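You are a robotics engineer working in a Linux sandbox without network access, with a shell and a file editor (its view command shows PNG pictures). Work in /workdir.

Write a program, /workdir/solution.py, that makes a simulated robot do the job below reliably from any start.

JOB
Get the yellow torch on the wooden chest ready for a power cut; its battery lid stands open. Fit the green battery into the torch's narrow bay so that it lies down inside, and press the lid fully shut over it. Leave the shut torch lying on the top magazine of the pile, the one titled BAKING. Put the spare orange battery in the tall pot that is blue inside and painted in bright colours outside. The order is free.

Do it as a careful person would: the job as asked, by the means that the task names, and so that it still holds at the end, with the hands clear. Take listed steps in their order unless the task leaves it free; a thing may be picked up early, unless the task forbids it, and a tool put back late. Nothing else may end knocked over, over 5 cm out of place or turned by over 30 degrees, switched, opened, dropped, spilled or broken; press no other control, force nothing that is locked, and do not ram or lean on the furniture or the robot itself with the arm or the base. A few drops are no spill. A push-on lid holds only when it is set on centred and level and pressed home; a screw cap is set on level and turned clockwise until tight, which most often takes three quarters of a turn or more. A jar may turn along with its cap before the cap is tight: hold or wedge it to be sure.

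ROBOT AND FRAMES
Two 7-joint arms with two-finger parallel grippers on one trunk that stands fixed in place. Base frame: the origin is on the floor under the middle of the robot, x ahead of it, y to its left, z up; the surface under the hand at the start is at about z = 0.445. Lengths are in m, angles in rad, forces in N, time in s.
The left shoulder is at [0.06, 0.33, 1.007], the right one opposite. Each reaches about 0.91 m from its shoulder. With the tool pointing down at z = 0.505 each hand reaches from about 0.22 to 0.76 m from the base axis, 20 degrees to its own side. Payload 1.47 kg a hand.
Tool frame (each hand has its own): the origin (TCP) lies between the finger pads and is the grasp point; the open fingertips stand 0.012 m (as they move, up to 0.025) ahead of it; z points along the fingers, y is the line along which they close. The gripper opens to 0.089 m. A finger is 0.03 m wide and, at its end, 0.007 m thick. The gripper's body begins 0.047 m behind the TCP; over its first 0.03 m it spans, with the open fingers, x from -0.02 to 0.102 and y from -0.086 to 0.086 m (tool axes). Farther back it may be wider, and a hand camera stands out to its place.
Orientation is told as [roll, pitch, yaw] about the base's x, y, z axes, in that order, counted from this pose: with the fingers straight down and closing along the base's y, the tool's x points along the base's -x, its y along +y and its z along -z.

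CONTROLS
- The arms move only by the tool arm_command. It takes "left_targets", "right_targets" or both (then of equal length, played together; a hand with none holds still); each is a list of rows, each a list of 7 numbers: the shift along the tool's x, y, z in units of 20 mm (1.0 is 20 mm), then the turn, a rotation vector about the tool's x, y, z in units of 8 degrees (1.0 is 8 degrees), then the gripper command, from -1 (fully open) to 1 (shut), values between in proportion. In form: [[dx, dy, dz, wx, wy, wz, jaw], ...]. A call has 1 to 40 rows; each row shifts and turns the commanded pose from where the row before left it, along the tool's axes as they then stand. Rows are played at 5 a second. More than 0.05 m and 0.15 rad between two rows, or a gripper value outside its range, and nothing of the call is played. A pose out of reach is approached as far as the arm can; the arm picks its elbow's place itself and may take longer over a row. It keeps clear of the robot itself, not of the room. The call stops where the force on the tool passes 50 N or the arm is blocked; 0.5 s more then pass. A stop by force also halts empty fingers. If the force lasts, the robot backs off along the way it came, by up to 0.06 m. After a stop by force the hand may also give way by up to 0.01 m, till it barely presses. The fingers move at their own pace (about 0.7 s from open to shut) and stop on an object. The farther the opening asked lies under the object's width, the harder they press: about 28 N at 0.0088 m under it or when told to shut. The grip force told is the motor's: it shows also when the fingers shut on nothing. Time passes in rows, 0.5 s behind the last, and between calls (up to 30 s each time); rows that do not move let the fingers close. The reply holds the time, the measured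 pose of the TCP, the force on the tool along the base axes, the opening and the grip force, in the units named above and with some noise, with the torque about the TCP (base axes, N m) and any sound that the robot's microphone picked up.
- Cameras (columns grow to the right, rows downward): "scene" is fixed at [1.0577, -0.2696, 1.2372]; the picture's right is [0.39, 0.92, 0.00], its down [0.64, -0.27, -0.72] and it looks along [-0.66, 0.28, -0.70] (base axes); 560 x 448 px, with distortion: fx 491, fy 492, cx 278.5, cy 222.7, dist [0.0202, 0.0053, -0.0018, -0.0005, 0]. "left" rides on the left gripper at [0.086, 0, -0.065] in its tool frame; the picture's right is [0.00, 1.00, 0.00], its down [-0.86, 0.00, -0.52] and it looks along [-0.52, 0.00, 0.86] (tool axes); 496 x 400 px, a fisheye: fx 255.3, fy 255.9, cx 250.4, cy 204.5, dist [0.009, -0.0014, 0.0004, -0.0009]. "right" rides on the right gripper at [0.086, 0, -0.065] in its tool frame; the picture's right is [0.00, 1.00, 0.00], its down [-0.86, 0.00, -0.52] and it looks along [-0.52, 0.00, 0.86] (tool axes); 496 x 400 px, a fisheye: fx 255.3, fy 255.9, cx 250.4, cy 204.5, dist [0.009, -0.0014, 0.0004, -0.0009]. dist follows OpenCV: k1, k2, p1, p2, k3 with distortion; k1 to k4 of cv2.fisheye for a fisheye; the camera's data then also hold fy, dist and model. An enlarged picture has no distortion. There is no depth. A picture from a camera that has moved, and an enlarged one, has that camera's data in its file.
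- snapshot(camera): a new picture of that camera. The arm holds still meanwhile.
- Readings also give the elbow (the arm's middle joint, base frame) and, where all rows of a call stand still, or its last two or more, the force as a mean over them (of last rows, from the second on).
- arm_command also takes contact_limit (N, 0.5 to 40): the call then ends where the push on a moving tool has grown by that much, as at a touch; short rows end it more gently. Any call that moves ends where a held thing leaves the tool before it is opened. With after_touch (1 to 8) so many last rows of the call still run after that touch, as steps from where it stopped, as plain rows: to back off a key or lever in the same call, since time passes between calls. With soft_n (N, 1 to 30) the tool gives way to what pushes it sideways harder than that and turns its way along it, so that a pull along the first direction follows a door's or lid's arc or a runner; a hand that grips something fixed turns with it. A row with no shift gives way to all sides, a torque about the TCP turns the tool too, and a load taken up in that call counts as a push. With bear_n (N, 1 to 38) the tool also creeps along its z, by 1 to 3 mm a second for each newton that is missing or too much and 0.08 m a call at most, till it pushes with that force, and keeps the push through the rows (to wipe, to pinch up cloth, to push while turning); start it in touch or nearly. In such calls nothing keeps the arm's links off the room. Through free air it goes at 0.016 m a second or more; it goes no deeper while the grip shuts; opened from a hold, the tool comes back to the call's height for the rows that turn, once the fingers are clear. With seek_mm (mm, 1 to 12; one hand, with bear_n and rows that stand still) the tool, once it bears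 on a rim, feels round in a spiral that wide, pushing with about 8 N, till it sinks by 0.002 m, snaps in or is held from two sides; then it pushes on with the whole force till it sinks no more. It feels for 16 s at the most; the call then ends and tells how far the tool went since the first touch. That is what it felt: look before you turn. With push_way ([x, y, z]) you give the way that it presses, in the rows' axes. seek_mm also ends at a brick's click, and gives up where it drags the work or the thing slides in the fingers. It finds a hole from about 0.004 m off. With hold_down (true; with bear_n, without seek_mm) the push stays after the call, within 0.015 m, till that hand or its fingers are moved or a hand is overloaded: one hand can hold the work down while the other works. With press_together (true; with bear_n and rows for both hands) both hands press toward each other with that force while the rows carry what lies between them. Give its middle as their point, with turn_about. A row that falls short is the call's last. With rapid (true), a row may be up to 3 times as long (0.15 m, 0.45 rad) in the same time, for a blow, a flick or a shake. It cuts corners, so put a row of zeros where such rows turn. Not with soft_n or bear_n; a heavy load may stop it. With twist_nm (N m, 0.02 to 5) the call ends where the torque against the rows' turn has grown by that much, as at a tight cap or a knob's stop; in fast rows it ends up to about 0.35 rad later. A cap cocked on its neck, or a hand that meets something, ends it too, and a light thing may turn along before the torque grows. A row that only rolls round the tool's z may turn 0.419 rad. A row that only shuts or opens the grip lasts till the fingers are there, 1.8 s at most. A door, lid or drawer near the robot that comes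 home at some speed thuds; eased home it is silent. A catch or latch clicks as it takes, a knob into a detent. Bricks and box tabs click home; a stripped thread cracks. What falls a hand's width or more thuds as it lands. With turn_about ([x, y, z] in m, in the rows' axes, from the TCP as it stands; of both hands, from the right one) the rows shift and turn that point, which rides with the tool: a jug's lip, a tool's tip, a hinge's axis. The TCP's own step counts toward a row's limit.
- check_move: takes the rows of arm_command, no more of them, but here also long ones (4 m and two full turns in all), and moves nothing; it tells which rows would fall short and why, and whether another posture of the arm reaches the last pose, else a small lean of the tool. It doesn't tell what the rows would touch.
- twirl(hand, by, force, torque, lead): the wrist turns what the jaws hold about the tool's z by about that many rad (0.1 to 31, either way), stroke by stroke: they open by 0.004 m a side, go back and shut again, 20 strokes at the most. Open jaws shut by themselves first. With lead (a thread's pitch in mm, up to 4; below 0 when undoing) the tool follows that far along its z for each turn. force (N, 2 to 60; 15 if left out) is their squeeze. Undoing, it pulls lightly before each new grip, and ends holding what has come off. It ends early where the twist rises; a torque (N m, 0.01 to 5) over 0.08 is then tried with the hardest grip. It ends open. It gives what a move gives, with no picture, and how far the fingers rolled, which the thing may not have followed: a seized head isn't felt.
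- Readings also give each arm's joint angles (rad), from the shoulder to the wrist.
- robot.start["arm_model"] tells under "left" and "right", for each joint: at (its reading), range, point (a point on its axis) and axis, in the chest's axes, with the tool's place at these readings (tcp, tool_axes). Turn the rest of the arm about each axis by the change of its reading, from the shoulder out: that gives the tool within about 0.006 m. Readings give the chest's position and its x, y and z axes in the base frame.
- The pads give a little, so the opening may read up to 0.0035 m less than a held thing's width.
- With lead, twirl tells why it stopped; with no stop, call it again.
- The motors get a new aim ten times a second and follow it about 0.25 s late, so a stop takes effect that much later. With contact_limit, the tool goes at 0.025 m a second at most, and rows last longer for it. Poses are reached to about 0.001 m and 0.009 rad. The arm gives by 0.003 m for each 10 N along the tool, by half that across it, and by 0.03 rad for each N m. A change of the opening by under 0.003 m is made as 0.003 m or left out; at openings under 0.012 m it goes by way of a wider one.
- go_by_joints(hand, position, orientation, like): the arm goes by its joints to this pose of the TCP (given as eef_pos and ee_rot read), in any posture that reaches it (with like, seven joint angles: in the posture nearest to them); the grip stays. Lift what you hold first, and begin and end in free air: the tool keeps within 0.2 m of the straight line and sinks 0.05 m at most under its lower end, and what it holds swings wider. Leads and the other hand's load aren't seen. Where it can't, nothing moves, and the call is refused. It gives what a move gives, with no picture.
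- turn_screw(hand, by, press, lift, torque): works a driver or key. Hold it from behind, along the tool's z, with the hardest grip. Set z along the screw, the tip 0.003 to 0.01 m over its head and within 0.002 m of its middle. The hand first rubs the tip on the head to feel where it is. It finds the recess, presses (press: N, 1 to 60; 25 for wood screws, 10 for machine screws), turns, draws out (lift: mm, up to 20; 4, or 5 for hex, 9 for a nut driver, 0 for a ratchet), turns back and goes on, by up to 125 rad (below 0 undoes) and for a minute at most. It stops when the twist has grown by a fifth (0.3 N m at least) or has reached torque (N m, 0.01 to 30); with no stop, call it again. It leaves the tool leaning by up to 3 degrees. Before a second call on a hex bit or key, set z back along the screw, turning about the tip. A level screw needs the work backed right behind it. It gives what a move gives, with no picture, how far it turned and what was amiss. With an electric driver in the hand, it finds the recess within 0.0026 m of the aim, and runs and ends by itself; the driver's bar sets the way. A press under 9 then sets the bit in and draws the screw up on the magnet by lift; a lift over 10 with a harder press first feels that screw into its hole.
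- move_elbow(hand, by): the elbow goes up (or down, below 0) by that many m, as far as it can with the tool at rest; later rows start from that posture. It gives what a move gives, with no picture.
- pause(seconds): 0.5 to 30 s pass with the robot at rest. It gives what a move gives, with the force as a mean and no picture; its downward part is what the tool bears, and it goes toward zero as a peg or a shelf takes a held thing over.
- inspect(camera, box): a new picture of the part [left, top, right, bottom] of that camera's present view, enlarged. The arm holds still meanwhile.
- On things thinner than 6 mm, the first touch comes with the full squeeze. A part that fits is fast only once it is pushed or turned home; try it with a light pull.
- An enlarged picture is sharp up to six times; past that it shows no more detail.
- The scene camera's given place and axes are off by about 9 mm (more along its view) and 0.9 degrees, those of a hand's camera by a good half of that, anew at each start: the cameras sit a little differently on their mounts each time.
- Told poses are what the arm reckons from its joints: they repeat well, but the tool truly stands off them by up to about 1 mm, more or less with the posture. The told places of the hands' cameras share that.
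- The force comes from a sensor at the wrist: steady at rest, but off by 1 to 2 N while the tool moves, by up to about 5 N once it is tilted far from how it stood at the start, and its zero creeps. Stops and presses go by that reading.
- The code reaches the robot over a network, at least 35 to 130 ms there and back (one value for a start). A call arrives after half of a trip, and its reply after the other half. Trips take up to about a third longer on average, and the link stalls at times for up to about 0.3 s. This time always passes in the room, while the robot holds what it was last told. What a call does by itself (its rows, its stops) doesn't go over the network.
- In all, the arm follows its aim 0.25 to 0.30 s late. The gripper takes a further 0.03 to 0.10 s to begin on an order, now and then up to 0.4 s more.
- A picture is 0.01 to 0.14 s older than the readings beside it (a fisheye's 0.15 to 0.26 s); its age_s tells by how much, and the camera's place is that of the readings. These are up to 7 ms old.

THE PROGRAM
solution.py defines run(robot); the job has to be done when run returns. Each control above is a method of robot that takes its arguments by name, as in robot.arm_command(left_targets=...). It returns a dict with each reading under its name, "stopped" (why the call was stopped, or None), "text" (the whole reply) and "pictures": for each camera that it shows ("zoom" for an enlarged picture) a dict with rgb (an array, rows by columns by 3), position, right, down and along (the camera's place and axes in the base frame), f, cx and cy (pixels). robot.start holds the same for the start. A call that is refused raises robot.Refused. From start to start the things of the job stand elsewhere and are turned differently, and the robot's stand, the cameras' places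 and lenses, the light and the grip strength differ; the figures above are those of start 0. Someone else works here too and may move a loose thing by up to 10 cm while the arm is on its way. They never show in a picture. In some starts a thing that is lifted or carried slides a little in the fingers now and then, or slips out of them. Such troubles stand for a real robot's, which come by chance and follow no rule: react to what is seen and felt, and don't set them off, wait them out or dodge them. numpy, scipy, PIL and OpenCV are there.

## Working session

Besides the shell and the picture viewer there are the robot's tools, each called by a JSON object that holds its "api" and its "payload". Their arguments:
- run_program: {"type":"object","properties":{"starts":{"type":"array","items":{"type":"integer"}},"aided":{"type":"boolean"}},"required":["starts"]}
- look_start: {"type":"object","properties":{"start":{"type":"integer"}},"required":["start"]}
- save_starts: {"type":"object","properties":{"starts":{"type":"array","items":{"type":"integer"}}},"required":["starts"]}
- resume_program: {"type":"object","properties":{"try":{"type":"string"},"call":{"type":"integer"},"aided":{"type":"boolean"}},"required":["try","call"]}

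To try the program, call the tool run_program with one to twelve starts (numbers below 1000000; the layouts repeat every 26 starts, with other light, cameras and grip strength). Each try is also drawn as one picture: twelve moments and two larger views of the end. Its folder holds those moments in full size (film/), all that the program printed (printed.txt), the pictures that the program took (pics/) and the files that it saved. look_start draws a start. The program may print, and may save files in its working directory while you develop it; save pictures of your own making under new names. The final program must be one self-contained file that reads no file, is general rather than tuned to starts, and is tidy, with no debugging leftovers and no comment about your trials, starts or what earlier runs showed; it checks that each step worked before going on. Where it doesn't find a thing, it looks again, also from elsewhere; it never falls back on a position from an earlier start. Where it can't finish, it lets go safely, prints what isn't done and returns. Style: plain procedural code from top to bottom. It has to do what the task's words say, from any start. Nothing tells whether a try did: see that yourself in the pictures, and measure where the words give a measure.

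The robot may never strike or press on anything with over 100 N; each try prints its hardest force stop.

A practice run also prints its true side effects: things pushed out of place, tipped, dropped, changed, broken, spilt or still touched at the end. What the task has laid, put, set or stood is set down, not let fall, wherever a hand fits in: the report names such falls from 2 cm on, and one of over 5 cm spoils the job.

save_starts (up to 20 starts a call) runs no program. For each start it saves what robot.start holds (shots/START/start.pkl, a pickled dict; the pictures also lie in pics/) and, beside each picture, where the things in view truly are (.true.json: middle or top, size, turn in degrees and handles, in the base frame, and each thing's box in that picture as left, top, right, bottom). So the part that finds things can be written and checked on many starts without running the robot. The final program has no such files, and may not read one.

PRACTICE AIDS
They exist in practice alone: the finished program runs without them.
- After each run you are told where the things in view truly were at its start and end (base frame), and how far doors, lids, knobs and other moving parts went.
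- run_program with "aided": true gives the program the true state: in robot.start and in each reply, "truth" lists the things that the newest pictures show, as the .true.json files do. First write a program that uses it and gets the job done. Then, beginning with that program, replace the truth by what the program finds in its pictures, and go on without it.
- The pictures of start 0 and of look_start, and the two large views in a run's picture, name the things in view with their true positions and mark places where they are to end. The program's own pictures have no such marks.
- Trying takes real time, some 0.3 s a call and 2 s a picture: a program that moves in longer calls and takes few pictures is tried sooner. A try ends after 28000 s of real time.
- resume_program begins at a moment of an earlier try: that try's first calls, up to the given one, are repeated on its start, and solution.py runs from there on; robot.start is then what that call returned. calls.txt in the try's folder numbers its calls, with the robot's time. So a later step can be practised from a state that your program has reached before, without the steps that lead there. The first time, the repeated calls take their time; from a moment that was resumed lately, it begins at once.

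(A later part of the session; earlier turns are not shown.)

```bash
cd /workdir && cat dev/p3_room.py dev/p4_look.py
```

```text
# ---------------------------------------------------------------- room for the hand

def fingertip(opening):
    """How far the fingertips stand ahead of the TCP."""
    return np.sqrt(0.055 ** 2 - (opening / 2 - 0.009) ** 2) - 0.030


def finger_boxes(opening):
    """Lowest and highest corners of the fingers and their links, in the hand's frame."""
    half = opening / 2
    parts = ((-fingertip(opening), 0.010, half + 0.010), (0.010, 0.030, half + 0.033),
             (0.030, 0.080, 0.054 + 0.82 * half))
    return [((-0.015, min(side * half, side * outer), low), (0.015, max(side * half, side * outer), high))
            for side in (-1, 1) for low, high, outer in parts]


def boxes_of(name):
    """Lowest and highest corners of a thing's parts in its own frame; the part that is gripped comes first."""
    if name == 'hand':
        return [((-0.028, -0.053, 0.047), (0.028, 0.053, 0.070)), ((-0.040, -0.053, 0.070), (0.040, 0.053, 0.150)),
                ((0.030, -0.020, 0.085), (0.060, 0.020, 0.125)), ((-0.116, -0.022, 0.053), (-0.030, 0.022, 0.100))]
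    if name == 'pile':
        return [((-0.157, -0.122, -PILE_HEIGHT), (0.157, 0.122, 0.0))]
    if name == 'torch':
        lid = [((0.057, -BODY_HALF, RIM), (0.074, BODY_HALF, 0.095)),
               ((0.067, -BODY_HALF, 0.095), (0.086, BODY_HALF, 0.125))]
        return [((-0.021, -BODY_HALF, 0.0), (0.061, BODY_HALF, 0.049)), ((-0.062, -0.031, 0.0), (-0.021, 0.031, 0.056)),
                ((-0.046, -0.007, 0.056), (-0.030, 0.007, 0.074))] + lid * ('lid' not in done)
    return [((-CELL_HALF, -CELL_RADIUS, -CELL_RADIUS), (CELL_HALF, CELL_RADIUS, CELL_RADIUS))]


def points_in(boxes):
    """Points about a centimetre apart that fill the boxes."""
    return np.vstack([lattice(*(np.linspace(a, b, int((b - a) / 0.014) + 2) for a, b in zip(*box))) for box in boxes])


def hand_points(opening, load=None):
    """Points that fill the hand and its load (name, pose in the hand), in the hand's frame."""
    points = points_in(finger_boxes(opening) + boxes_of('hand'))
    return points if load is None else np.vstack([points, placed(load[1], points_in(boxes_of(load[0])))])


def clearance(poses, points, without=()):
    """How near the points come, at any of the poses, to the robot's trunk or to a thing."""
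    points = np.vstack([placed(pose, points) for pose in poses])
    nearest = points[:, 0].min() - 0.15
    for name, pose in things.items():
        if name in without:
            continue
        local = within(pose, points)
        if name == 'pot':
            wall = np.hypot(local[:, 0], local[:, 1]) - POT_RADIUS - POT_TAPER * np.minimum(local[:, 2], 0)
            outside = [np.stack([wall, local[:, 2]], axis=1)]
        else:
            outside = [np.maximum(low - local, local - high) for low, high in np.array(boxes_of(name))]
        for beyond in outside:
            nearest = min(nearest, np.linalg.norm(np.maximum(beyond, 0), axis=1).min())
    return nearest


def in_reach(hand, pose):
    """Whether the wrist lies within the arm's length of the shoulder at that pose."""
    x, y, z = within(pose, [0.06, 0.33 * SIDE[hand], 1.007])
    return np.hypot(np.hypot(x, y) - 0.076, z - 0.247) < 0.640


def wound(hand, pose):
    """The pose with its yaw wound to where the wrist has most room to turn."""
    middle = np.arctan2(pose[1] - 0.33 * SIDE[hand], pose[0] - 0.06) + SIDE[hand] * (np.pi - 0.3)
    return np.r_[pose[:3], nearest_turn(pose[3], middle), pose[4:]]


def shaft(pose):
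    """Poses on the way straight down to a pose."""
    return [at_height(pose, height) for height in np.arange(pose[2], POT_TOP, 0.025)] or [pose]


def workable(hand, pose, points, without, margin=0.008):
    """Whether a hand reaches a pose and can come down to it without touching anything."""
    return in_reach(hand, pose) and clearance(shaft(pose), points, without) > margin


# ---------------------------------------------------------------- moving

def measured(hand):
    """The hand's pose as read, with its yaw wound as the wrist stands."""
    pose = np.r_[now[hand + '_eef_pos'], Rotation.from_euler('xyz', now[hand + '_ee_rot']).as_euler('ZXY')]
    twist = SIDE[hand] * now[hand + '_joint angles'][6]
    pose[3] = wound(hand, pose - [0, 0, 0, twist, 0, 0])[3] + twist
    return pose


def push_on(hand):
    """The upward force on the hand."""
    return now[hand + '_ft_force'][2]


def rows_through(hand, poses, step, turn):
    """Rows that lead from the hand's aim through the poses in straight lines."""
    rows, flip = [], np.array([-1, 1, -1])
    for start, end in zip([aim[hand]] + poses, poses):
        count = int(max(np.linalg.norm(end[:3] - start[:3]) / step, np.linalg.norm(end[3:] - start[3:]) / turn)) + 1
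        stops = np.linspace(start, end, count + 1)
        for here, there in zip(stops, stops[1:]):
            spin = Rotation.from_matrix(turn_of(here).T @ turn_of(there)).as_rotvec()
            rows.append([*(flip * within(here, there[:3]) / 0.02).tolist(), *(flip * spin / np.radians(8)).tolist(),
                         float(1 - 2 * jaws[hand] / OPEN)])
    return rows


def can_follow(robot, hand, poses):
    try:
        return 'every row' in robot.check_move(**{hand + '_targets': rows_through(hand, poses, 1.0, 1.5)})['text']
    except robot.Refused:
        return False


def play(robot, hand, poses, step, **options):
    """Send the hand through the poses; False if it was stopped on the way."""
    rows = rows_through(hand, poses, step, 0.13)
    for first in range(0, len(rows), 40):
        now.update(robot.arm_command(**{hand + '_targets': rows[first:first + 40]}, **options))
        if now['stopped']:
            aim[hand] = measured(hand)
            return False
    aim[hand] = poses[-1]
    return True


def unwound(hand, pose):
    """The pose with its yaw wound nearest to the hand's present one."""
    return np.r_[pose[:3], nearest_turn(pose[3], aim[hand][3]), pose[4:]]


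def check_load(hand):
    """Give up the step if what the hand held is no longer between its fingers."""
    if hand in loads and now[hand + '_opening'] < 0.024:
        name = loads.pop(hand)[0]
        raise RuntimeError(f'the {name} slipped out of the fingers')


def follow(robot, hand, poses, step=0.04):
    """Move through free air."""
    arrived = play(robot, hand, poses, step)
    if not arrived:
        reason = now['stopped']
        now.update(robot.pause(seconds=1.0))
    check_load(hand)
    if not arrived:
        raise RuntimeError(f'the {hand} hand was stopped: {reason}')
    miss = apart(aim[hand], measured(hand))
    if miss > 0.002:
        aim[hand] = measured(hand)
    if miss > 0.012:
        raise RuntimeError(f'the {hand} hand fell short')


def move(robot, hand, pose, step=0.04):
    follow(robot, hand, [unwound(hand, pose)], step)


def settle(robot, hand, pose):
    """Move to a pose and take out what the arm lags behind it."""
    move(robot, hand, pose, 0.02)
    for _ in range(2):
        lag = np.r_[pose[:3] - measured(hand)[:3], 0, 0, 0]
        if np.linalg.norm(lag[:2]) > 0.0006:
            play(robot, hand, [aim[hand] + lag], 0.02)


def feel_down(robot, hand, height, force, step=0.004):
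    """Lower the hand towards a height; True if it met that force on the way."""
    arrived = play(robot, hand, [at_height(aim[hand], height)], step, contact_limit=force)
    if not arrived and hand in loads:
        now.update(robot.pause(seconds=0.6))
    check_load(hand)
    return not arrived


def set_jaws(robot, hand, opening):
    jaws[hand] = opening
    play(robot, hand, [aim[hand]], 0.01)


def rise(robot, hand, height=HIGH):
    if aim[hand][2] < height:
        move(robot, hand, at_height(aim[hand], height))


def travel(robot, hand, pose):
    """Go to a pose by a way that leads over everything."""
    pose = wound(hand, pose)
    start = at_height(aim[hand], max(aim[hand][2], HIGH))
    end = at_height(pose, max(pose[2], HIGH))
    middle = np.r_[0.48, 0.1 * SIDE[hand], 0.75, (start[3] + end[3]) / 2, 0.0, 0.0]
    for way in ([start, end, pose], [start, middle, end, pose]):
        if can_follow(robot, hand, way):
            return follow(robot, hand, way)
    raise RuntimeError(f'the {hand} hand finds no way')


def on_side(hand, place):
    """A level pose (x, y, z, yaw) of the left hand, mirrored for the right one."""
    return upright(place[:3], place[3]) * [1, SIDE[hand], 1, SIDE[hand], 1, 1]


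def park(robot, hand):
    pose = on_side(hand, PARK)
    if apart(aim[hand], pose) > 0.02:
        travel(robot, hand, pose)


def make_way(robot, hand):
    """Park the other hand."""
    park(robot, 'left' if hand == 'right' else 'right')


# ---------------------------------------------------------------- looking

def take_picture(robot, hand):
    """A picture from the hand at rest, with what of the hand and its load stands in front of the room."""
    now.update(robot.pause(seconds=0.6))
    check_load(hand)
    pose = measured(hand)
    in_front = [placed(pose, points_in([box])) for box in finger_boxes(now[hand + '_opening'])]
    if hand in loads:
        name, in_hand = loads[hand]
        in_front += [placed(chained(pose, in_hand), points_in([box])) for box in boxes_of(name)]
    return dict(robot.snapshot(camera=hand)['pictures'][hand], in_front=in_front)


def look(robot, hand):
    return with_colours(remounted(take_picture(robot, hand), mounts[hand]))


def enlarge(robot, hand, view, point, radius):
    """An enlarged picture of what lies within a radius of a point in the hand's present view."""
    height, width = view['rgb'].shape[:2]
    half = int(np.clip(view['f'] * radius / np.linalg.norm(point - view['position']), 40, 120))
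    column, row = (int(np.clip(value, half, size - half)) for value, size in zip(project(view, point), (width, height)))
    picture = robot.inspect(camera=hand, box=[column - half, row - half, column + half, row + half])
    return with_colours(remounted(picture['pictures']['zoom'], mounts[hand]))


def survey(robot, hand, shift=0.0):
    """Views of the chest from four sides; the first survey also finds how the hand's camera is mounted."""
    make_way(robot, hand)
    rise(robot, hand)
    jaws[hand] = OPEN
    pictures = []
    for place in SURVEY:
        travel(robot, hand, on_side(hand, np.add(place, [0.0, shift, 0.0, 0.0])))
        pictures.append(take_picture(robot, hand))
    if hand not in mounts:
        mount, agreeing = find_mount(pictures)
        if agreeing < 100:
            raise RuntimeError(f'the views of the {hand} camera do not agree')
        mounts[hand] = mount
    return [with_colours(remounted(picture, mounts[hand])) for picture in pictures]


def note_things(names, views):
    """Note the pose of those of the things that the views show, and return the others."""
    missing = []
    for name in names:
        pose, score = search(name, views)
        if score < SEEN and name not in ('pile', 'pot'):
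            pose, score = search(name, views, on_pile=True)
        if score >= (0.5 if name == 'pile' else SEEN):
            things[name] = pose
        else:
            missing.append(name)
    return missing


def find(robot, names):
    """Survey the chest, from more places if need be, until the things are found."""
    views = []
    for hand, shift in (('right', 0.0), ('left', 0.0), ('right', 0.1), ('right', -0.1)):
        views += survey(robot, hand, shift)
        names = note_things(names, views)
        if not names:
            return
    raise RuntimeError('cannot see: ' + ', '.join(names))


def need(robot, *names):
    """Make sure that the places of these things are known."""
    missing = [name for name in names if name not in things]
    if missing:
        find(robot, missing)


def confirm(view, name, tolerance):
    """Find a thing anew in a view from above it; give up the step if it is no longer where it was."""
    believed = things.pop(name)
    if name != 'pot':
        note_things(['pot'], [view])
    if note_things([name], [view]):
        raise RuntimeError(f'the {name} is not where it was')
    if apart(believed, things[name]) > tolerance:
        raise RuntimeError(f'the {name} has moved')


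def fit_cell(view, guess, doubt):
    """A battery's exact pose from the stripes on its label, or None."""
    for shift in (0.0, 0.005, -0.005):
        start = chained(guess, [shift, 0, 0, 0, 0, 0])
        pose, share = fit_edges(view, cell_edges(view, start), start, np.array(doubt))
        if share > 0.75:
            return pose
    return None


def fit_bay(view, guess, last=1.0):
    """The torch's exact pose from the rim of its bay, seen up to a station along it."""
    for shift in (0.0, 0.005, -0.005):
        start = chained(guess, [shift, 0, 0, 0, 0, 0])
        pose, share = fit_edges(view, bay_edges(last), start, np.array([0.004, 0.004, 0.002, 0.05, 0.0, 0.0]))
        if share > 0.75:
            return pose
    raise RuntimeError('cannot make out the bay')
```

```bash
cd /workdir && cat dev/p5_task.py; cat dev/wrap.py; cat dev/build.py
```

```text
# ---------------------------------------------------------------- carrying

def grip_widths(name):
    """A thing's width between the fingers, and the opening with which they come down round it."""
    return (2 * BODY_HALF, 0.080) if name == 'torch' else (2 * CELL_RADIUS - 0.001, 0.050)


def grips_on(name, turns):
    """Ways to take a thing, the most upright first: the thing's pose in the hand, and the hand's pose."""
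    width = grip_widths(name)[0]
    stations, pivot, room = ([0.008, 0.0], 0.025, 0.022) if name == 'torch' else ([0.0], 0.0, 0.0135)
    ways = lattice(stations, turns, np.radians([0, 5, -5, 10, -10, 14, -14]), np.radians([0, 6, -6, 12, -12, 22, -22]))
    for station, turn, roll, pitch in ways[np.argsort(np.abs(ways[:, 2:]) @ [1.0, 1.1], kind='stable')]:
        depth = min(0.011 + pivot / 6, room - (width / 2 + 0.009) * abs(np.sin(roll)) - 0.015 * abs(np.sin(pitch)))
        grip = chained(np.array([station, 0, pivot, turn, 0, pitch]), [0, 0, fingertip(width) - depth, 0, 0, 0])
        if depth > 0.004:
            yield inverse(grip), chained(np.array([0, pivot * np.sin(roll), 0, 0, roll, 0]), grip)


def plan_carry(robot, name, hands, goals, turns=(0.0, np.pi), into=None):
    """A hand and grip that take a thing to one of the goals: (hand, pose in the hand, grip, goal), or None."""
    width, opening = grip_widths(name)
    points = hand_points(opening)
    checks = 0
    for margin in (0.012, 0.005):
        for in_hand, grip in grips_on(name, turns):
            start = chained(things[name], grip)
            for hand in hands:
                if not workable(hand, start, points, [name], margin):
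                    continue
                if name == 'torch' and clearance(shaft(start), points_in(boxes_of('hand'))) < 0.005:
                    continue
                start = wound(hand, start)
                ends = [(wound(hand, chained(goal, inverse(in_hand))), goal) for goal in goals]
                ends.sort(key=lambda option: abs(option[0][3] - start[3]))
                for end, goal in ends:
                    if checks < 20 and workable(hand, end, points, [name, into], margin):
                        checks += 1
                        make_way(robot, hand)
                        way = [at_height(aim[hand], max(aim[hand][2], HIGH)), at_height(start, HIGH), start,
                               at_height(start, HIGH), at_height(end, HIGH), end]
                        if can_follow(robot, hand, way):
                            return hand, in_hand, grip, goal
                        break
    return None


def pick_up(robot, hand, name, in_hand, grip):
    """Look at a thing from high up and from close by, take it and lift it clear of its ground."""
    width, opening = grip_widths(name)
    rise(robot, hand)
    jaws[hand] = OPEN
    travel(robot, hand, at_height(chained(things[name], grip), HIGH))
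    confirm(look(robot, hand), name, 0.012)

    jaws[hand] = opening
    pose = chained(things[name], grip)
    move(robot, hand, at_height(pose, pose[2] + (0.085 if name == 'torch' else 0.06)))
    view = look(robot, hand)
    confirm(view, name, 0.008)
    if name != 'torch':
        close = enlarge(robot, hand, view, things[name][:3], 0.045)
        exact = fit_cell(close, things[name], [0.004, 0.004, 0.0005, 0.1, 0.0, 0.0])
        if exact is None:
            raise RuntimeError(f'cannot make out the label of the {name} battery')
        things[name] = at_height(exact, things[name][2])

    pose = chained(things[name], grip)
    move(robot, hand, at_height(pose, aim[hand][2] - 0.015))
    if feel_down(robot, hand, pose[2], 5.0):
        things.pop(name)
        raise RuntimeError(f'the fingers met something beside the {name}')
    set_jaws(robot, hand, 0.0)
    if abs(now[hand + '_opening'] - width) > 0.004:
        things.pop(name)
        raise RuntimeError(f'the fingers did not close on the {name}')
    things.pop(name)
    loads[hand] = (name, in_hand)
    move(robot, hand, at_height(pose, pose[2] + 0.025), 0.008)


def carry_low(robot, hand, end):
    """Carry the load to above a pose, as low as the things in between allow."""
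    end = wound(hand, end)
    name, in_hand = loads[hand]
    points = hand_points(grip_widths(name)[0], loads[hand])
    sideways = np.array([end[1] - aim[hand][1], aim[hand][0] - end[0], 0, 0, 0, 0])
    sideways /= max(np.linalg.norm(sideways), 1e-6)
    for height in np.arange(max(aim[hand][2], end[2] + 0.02), 0.73, 0.015):
        first, last = at_height(aim[hand], height), at_height(end, height)
        margin = min(0.018, 0.9 * clearance([first, last], points))
        for bend in (0.0, 0.07, -0.07, 0.14, -0.14):
            way = [first, (first + last) / 2 + bend * sideways, last]
            poses = [*np.linspace(*way[:2], 14), *np.linspace(*way[1:], 14)]
            if clearance(poses, points) > margin > 0.003 and can_follow(robot, hand, way):
                return follow(robot, hand, way, 0.03)
    raise RuntimeError(f'no free way to carry the {name}')


def let_go(robot, hand, opening):
    """Open the fingers and draw the hand straight up."""
    loads.pop(hand, None)
    set_jaws(robot, hand, opening)
    move(robot, hand, at_height(aim[hand], aim[hand][2] + 0.04), 0.01)
    rise(robot, hand)


def put_down(robot, hand, goal):
    """Carry the load to its goal, lower it until it rests there and let go."""
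    name, in_hand = loads[hand]
    end = chained(goal, inverse(in_hand))
    carry_low(robot, hand, end)
    move(robot, hand, at_height(end, end[2] + 0.02), 0.02)
    if not feel_down(robot, hand, end[2] - 0.012, 6.0, 0.002):
        raise RuntimeError(f'nothing to set the {name} on')
    let_go(robot, hand, grip_widths(name)[1])
    things[name] = goal


def turned(point):
    """Level poses at a point, turned every way."""
    return [upright(point, yaw) for yaw in np.arange(12) * np.pi / 6]


def free_spots(name, near):
    """Points of the chest's middle, nearest first, where a thing can lie well apart from all others."""
    spots = lattice(np.arange(0.38, 0.67, 0.02), np.arange(-0.28, 0.17, 0.02), [REST[name]])
    room = 0.11 if name == 'torch' else 0.075
    for spot in spots[np.argsort(np.linalg.norm(spots[:, :2] - near, axis=1))]:
        if clearance([upright(spot)], np.array([[0, 0, 0.02], [0, 0, 0.12]]), [name]) > room:
            yield spot


def relay(robot, name, suits):
    """Move a thing to a free spot where it lies as suits the next step."""
    for spot in free_spots(name, [0.49, -0.06] if name == 'torch' else things[name][:2]):
        goals = [goal for goal in turned(spot) if suits(goal)]
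        plan = goals and plan_carry(robot, name, ['right', 'left'], goals)
        if plan:
            hand, in_hand, grip, goal = plan
            pick_up(robot, hand, name, in_hand, grip)
            return put_down(robot, hand, goal)
    raise RuntimeError(f'no way to move the {name}')


def carry_or_relay(robot, name, hands, goals, turns=(0.0, np.pi), into=None):
    """Pick a thing up for one of the goals, first moving it to a better place if need be; (hand, goal)."""
    plan = plan_carry(robot, name, hands, goals, turns, into)
    if plan is None:
        grip = next(grips_on(name, [0.0]))[1]
        points = hand_points(grip_widths(name)[1])
        takers = [hand for hand in hands if in_reach(hand, chained(goals[0], grip))]
        relay(robot, name, lambda goal: any(workable(hand, chained(goal, grip), points, [name], 0.02)
                                            for hand in takers))
        plan = plan_carry(robot, name, hands, goals, turns, into)
    if plan is None:
        raise RuntimeError(f'no way to take the {name}')
    hand, in_hand, grip, goal = plan
    pick_up(robot, hand, name, in_hand, grip)
    return hand, goal


# ---------------------------------------------------------------- the steps of the job

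def survey_chest(robot):
    """Learn how both hand cameras sit and where everything is."""
    views = survey(robot, 'left') + survey(robot, 'right')
    missing = note_things(list(REST), views)
    if missing:
        find(robot, missing)


def pot_holds_orange(robot, hand):
    """Look straight down into the pot for the orange label."""
    pot = things['pot']
    jaws[hand] = OPEN
    move(robot, hand, chained(upright([pot[0], pot[1], HIGH], aim[hand][3]), [0.06, 0, 0, 0, 0, 0]))
    view = look(robot, hand)
    confirm(view, 'pot', 0.02)
    floor = placed(at_height(things['pot'], TABLE + 0.03), lattice(*[np.linspace(-0.02, 0.02, 21)] * 2, [0.0]))
    red, _, blue = np.float32(sample(view['rgb'], view, floor[None])[0]).T
    return np.mean(red > 1.5 * blue + 10) > 0.08


def pot_orange(robot):
    """Lower the orange battery into the pot as far as the hand goes, and let it go there."""
    need(robot, 'pot', 'orange')
    depth = POT_TOP - 0.039
    hand, goal = carry_or_relay(robot, 'orange', ['right', 'left'], turned([*things['pot'][:2], depth]), into='pot')
    yaw = chained(goal, inverse(loads[hand][1]))[3]
    travel(robot, hand, upright([*things['pot'][:2], HIGH + 0.02], yaw))
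    confirm(look(robot, hand), 'pot', 0.012)
    move(robot, hand, upright([*things['pot'][:2], POT_TOP + 0.05], yaw))
    if feel_down(robot, hand, POT_TOP - 0.026, 3.0) and aim[hand][2] > POT_TOP - 0.015:
        raise RuntimeError('the hand met the rim of the pot')
    let_go(robot, hand, 0.038)
    if not pot_holds_orange(robot, hand):
        raise RuntimeError('the orange battery is not in the pot')


def over_bay(torch, height, station=BAY_MIDDLE):
    """The level pose at a station along the torch and a height over its underside."""
    return chained(torch, [station, 0, height, 0, 0, 0])


def lid_sweep(torch):
    """Hand poses in which the shut fingers sweep the lid from behind its open place to nearly shut."""
    edges = [on_lid(LID_OPEN, 0.056, 0.025)] + [on_lid(angle, 0.056, 0.008) for angle in np.radians(range(100, 15, -12))]
    return [chained(torch, upright(edge + [0.015, 0, fingertip(0.0)])) for edge in edges]


def hands_at(torch):
    """The hands that have reach and room to fit the battery and shut the lid with the torch lying so."""
    poses = [over_bay(torch, 0.05), lid_sweep(torch)[0], over_bay(torch, 0.07, 0.0)]
    points = hand_points(0.04)
    return [hand for hand in ('right', 'left') if all(workable(hand, pose, points, ['torch'], 0.012) for pose in poses)]


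def hands_for_torch(robot):
    """The hands that can work on the torch, which is first moved if none can."""
    need(robot, 'torch')
    if not hands_at(things['torch']):
        relay(robot, 'torch', hands_at)
    return hands_at(things['torch'])


def set_in_bay(robot):
    """Set the green battery, plus end to the hinge, into the mouth of the bay."""
    need(robot, 'torch', 'green')
    hands = hands_for_torch(robot)
    mouth = RIM + CELL_RADIUS
    hand, _ = carry_or_relay(robot, 'green', hands, [over_bay(things['torch'], mouth - 0.005)], [0.0], 'torch')

    def holding(torch, height):
        return chained(over_bay(torch, height), inverse(loads[hand][1]))

    travel(robot, hand, at_height(holding(things['torch'], mouth), HIGH))
    view = look(robot, hand)
    confirm(view, 'torch', 0.012)
    torch = things['torch']
    for height, last in ((mouth + 0.085, 0.03), (mouth + 0.03, 0.002)):
        move(robot, hand, holding(torch, height), 0.02)
        view = look(robot, hand)
        cell = chained(measured(hand), loads[hand][1])
        close = enlarge(robot, hand, view, (cell[:3] + over_bay(torch, RIM, -0.01)[:3]) / 2, 0.06)
        cell = fit_cell(close, cell, [0.004, 0.001, 0.002, 0.01, 0.0, 0.08])
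        if cell is None:
            raise RuntimeError('the green battery has shifted in the fingers')
        loads[hand] = ('green', relative(measured(hand), cell))
        torch = fit_bay(close, torch, last)
    things['torch'] = at_height(torch, things['torch'][2])

    settle(robot, hand, holding(torch, mouth + 0.004))
    feel_down(robot, hand, things['torch'][2] + RIM + fingertip(2 * CELL_RADIUS), 12.0, 0.002)
    let_go(robot, hand, 0.042)


def press(robot, hand, lowest, is_home):
    """Press down with the shut fingers, a little at a time, until is_home() or the force grows too great."""
    feel_down(robot, hand, lowest, 4.0, 0.003)
    while not is_home():
        if push_on(hand) > 42 or measured(hand)[2] < lowest:
            return False
        step = 0.002 if push_on(hand) < 22 else 0.001
        if not play(robot, hand, [at_height(aim[hand], aim[hand][2] - step)], step):
            return is_home()
    return True


def come_over_torch(robot):
    """Bring a hand over the torch and find the torch anew; the hand and its view."""
    hand = hands_for_torch(robot)[0]
    make_way(robot, hand)
    rise(robot, hand)
    jaws[hand] = OPEN
    travel(robot, hand, at_height(over_bay(things['torch'], 0.0, 0.035), HIGH - 0.02))
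    view = look(robot, hand)
    confirm(view, 'torch', 0.02)
    return hand, view


def push_home(robot):
    """Push the battery down until it lies on the bay's floor."""
    hand, view = come_over_torch(robot)
    torch = things['torch']
    close = enlarge(robot, hand, view, over_bay(torch, RIM)[:3], 0.06)
    seat = torch[2] + 0.0376 + fingertip(0.0)
    set_jaws(robot, hand, 0.0)
    move(robot, hand, at_height(over_bay(torch, 0.0), seat + 0.048))
    home = press(robot, hand, seat - 0.006, lambda: measured(hand)[2] < seat + 0.001 and push_on(hand) > 15)
    rise(robot, hand, HIGH - 0.02)
    if not home:
        raise RuntimeError('the green battery does not go down into the bay')


def shut_lid(robot):
    """Sweep the lid down and press on its tab until it clicks."""
    hand, view = come_over_torch(robot)
    sweep = [unwound(hand, pose) for pose in lid_sweep(things['torch'])]
    set_jaws(robot, hand, 0.0)
    follow(robot, hand, [at_height(sweep[0], aim[hand][2]), sweep[0]], 0.02)
    swept = play(robot, hand, sweep[1:], 0.005, contact_limit=12.0)
    rise(robot, hand, HIGH - 0.02)
    if not swept:
        raise RuntimeError('the lid does not come down')

    hand, view = come_over_torch(robot)
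    torch = things['torch']
    tab = torch[2] + 0.055 + fingertip(0.0)
    set_jaws(robot, hand, 0.0)
    move(robot, hand, at_height(over_bay(torch, 0.0, 0.001), tab + 0.035))
    clicked = press(robot, hand, tab - 0.012, lambda: 'click' in now['text'])
    rise(robot, hand, HIGH - 0.02)
    if not clicked:
        raise RuntimeError('the lid does not click shut')


def lay_torch(robot):
    """Lay the shut torch on the middle of the top magazine."""
    need(robot, 'pile', 'torch')
    hand, goal = carry_or_relay(robot, 'torch', ['left', 'right'], turned(things['pile'][:3]), into='pile')
    put_down(robot, hand, goal)
    jaws[hand] = OPEN
    move(robot, hand, at_height(aim[hand], HIGH + 0.04))
    view = look(robot, hand)
    note_things(['pile'], [view])
    confirm(view, 'torch', 0.04)
    if not over_pile(things['torch'][:3], -0.06):
        raise RuntimeError('the torch is not on the middle of the magazine')


def clear_hands(robot):
    """Set down what a hand still holds, open the fingers and raise the hands."""
    for hand in SIDE:
        if hand in loads:
            rise(robot, hand)
            name = loads[hand][0]
            pose = chained(aim[hand], loads[hand][1])
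            for spot in free_spots(name, pose[:2]):
                for goal in turned(spot):
                    goal[3] += pose[3]
                    if hand in loads and workable(hand, chained(goal, inverse(loads[hand][1])), hand_points(OPEN), []):
                        put_down(robot, hand, goal)
        elif aim[hand][2] < HIGH:
            let_go(robot, hand, OPEN if jaws[hand] == 0 and now[hand + '_opening'] > 0.01 else jaws[hand])


def attempt(robot, step):
    """Try a step until it works, clearing the hands after each setback; False if it never does."""
    for _ in range(8):
        try:
            clear_hands(robot)
            step(robot)
            return True
        except (RuntimeError, robot.Refused) as setback:
            print(f'{step.__name__}: {setback}')
    return False


def run(robot):
    for state in (mounts, loads, things, done):
        state.clear()
    now.update(robot.start)
    for hand in SIDE:
        aim[hand], jaws[hand] = measured(hand), OPEN

    attempt(robot, survey_chest)
    if attempt(robot, pot_orange):
        done.add('orange')
    if attempt(robot, set_in_bay) and attempt(robot, push_home):
        done.add('green')
    if 'green' in done and attempt(robot, shut_lid):
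        done.add('lid')
    if 'lid' in done and attempt(robot, lay_torch):
        done.add('torch')
    attempt(robot, lambda robot: [park(robot, hand) for hand in SIDE])
    print('done:', sorted(done))


# ================= DEV WRAPPER =================
import time as _time, pickle as _pickle, traceback as _tb
_F = open('log.txt', 'w')
_T = {}
_VIEWS = []
_STOP = globals().get('_STOP')
def _log(*a):
    print('%6.1f' % now.get('clock', 0), *a, file=_F, flush=True)
def _f(p): return '[' + ' '.join('%.1f' % (v * 1000) for v in p[:3]) + ' | ' + ' '.join('%.1f' % np.degrees(v) for v in p[3:]) + ']'
def _truth(name, pose):
    key = {'pile': 'magazine', 'pot': 'painted pot', 'torch': 'torch'}.get(name, 'rechargeable battery')
    c = [t for t in _T.get('all', []) if t['name'] == key]
    if not c: return ''
    t = max(c, key=lambda t: t['centre'][2]) if name == 'pile' else min(c, key=lambda t: np.linalg.norm(pose[:2] - t['centre'][:2]))
    a = np.radians(t['yaw'] + 90); d = pose[:3] - t['centre']
    z = d[2] + (0.028 if name == 'torch' else 0)
    return 'err(%.1f %.1f %.1f | %.1f) tilt %s' % (d[:2] @ [np.cos(a), np.sin(a)] * 1e3, d[:2] @ [-np.sin(a), np.cos(a)] * 1e3, z * 1e3, np.degrees(nearest_turn(pose[3] - a, 0)), t.get('tilt'))
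def _state():
    o = []
    for t in _T.get('all', []):
        if t['name'] in ('torch', 'rechargeable battery', 'painted pot'): o.append('%s%s/%s/%s' % (t['name'][0], t['centre'], t['yaw'], t.get('tilt')))
        if t['name'].startswith('battery lid'): o.append('lid %s' % t['now'])
    return ' '.join(o)
class _Robot:
    def __init__(s, r): s.r = r; s.start = r.start; s.Refused = r.Refused; s.n = 0
    def __getattr__(s, k):
        f = getattr(s.r, k)
        def call(**kw):
            s.n += 1
            try: r = f(**kw)
            except s.r.Refused as e:
                _log('REFUSED', k, e); raise
            if 'truth' in r and k in ('snapshot', 'inspect'):
                _T['all'] = r['truth']
                if k == 'snapshot': _log('   #%d truth' % s.n, _state())
            if k in ('snapshot', 'inspect') and 'truth' not in r: _log('   #%d' % s.n, k)
            if k == 'check_move' and 'every row' not in r['text']: _log('   #%d check:' % s.n, r['text'][:300].replace('\n', ' '))
            if k == 'arm_command':
                h = 'left' if 'left_targets' in kw else 'right'
                now.update(r)
                heard = [l for l in r['text'].split('\n') if 'heard' in l]
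                _log('   #%d %s n%d' % (s.n, h[0], len(kw[h + '_targets'])), _f(measured(h)), 'F', r[h + '_ft_force'], 'w', r[h + '_opening'], str(r['stopped'] or '')[:90], *heard)
            return r
        return call
def _wrap(name, after):
    f = globals()[name]
    def g(*a, **k):
        t = _time.process_time(); r = f(*a, **k); after(r, _time.process_time() - t, *a, **k); return r
    g.__name__ = name
    globals()[name] = g
_wrap('search', lambda r, t, name, views, on_pile=False: _log('  search', name, len(views), 'pile' * on_pile, '%.2f' % r[1], _f(r[0]), _truth(name, r[0]), '%.1fs' % t))
_wrap('fit_edges', lambda r, t, view, edges, guess, *a: _log('  fit', edges[0][0], '%.2f' % r[1], _f(r[0]), 'change', _f(relative(guess, r[0])), _truth('green' if edges[0][0] == 'pale' else 'torch', r[0])))
_wrap('find_mount', lambda r, t, *a: _log('  mount', _f(r[0]), r[1]))
_wrap('plan_carry', lambda r, t, robot, name, *a, **k: _log('  plan', name, r and (r[0], _f(r[2]), _f(r[3])), '%.1fs' % t))
def _keep(r, t, robot, hand, *a):
    _VIEWS.append(dict(cam={k: v for k, v in r.items() if k not in ('maps', 'stacks')}, hand=hand, pose=measured(hand), truth=_T.get('all'), things=dict(things), loads=dict(loads), call=robot.n, clock=now['clock'], done=set(done)))
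_wrap('look', _keep); _wrap('enlarge', _keep)
_print = print
def _step(name):
    f = globals()[name]
    def g(*a, **k):
        _log('==', name, *[x for x in a[1:3] if isinstance(x, str)])
        try: return f(*a, **k)
        except RuntimeError as e:
            _log('!!', name, e); raise
    g.__name__ = name
    globals()[name] = g
for _n in _STEPS: _step(_n)
_run = run
def run(robot):
    try: _run(_Robot(robot))
    finally: _pickle.dump(dict(views=_VIEWS, mounts=dict(mounts)), open('views.pkl', 'wb'))
import sys,re
parts=['p0_head','p1_cam','p2_find','p3_room','p4_look','p5_task']
s=''.join(open(f'/workdir/dev/{p}.py').read() for p in parts)
if len(sys.argv)>1:
    t=open('/workdir/dev/p5_task.py').read()
    steps=[n for n in re.findall(r'^def (\w+)\(robot',t,re.M) if n not in('run','attempt','plan_carry','clear_hands')]+['find']
    s+='\n_STEPS=%r\n'%steps+open('/workdir/dev/wrap.py').read()
    for extra in sys.argv[2:]: s+='\n'+open(f'/workdir/dev/{extra}.py').read()
open('/workdir/solution.py','w').write(s)
compile(s,'solution.py','exec')
print(len(s.split('\n')),'lines')
```

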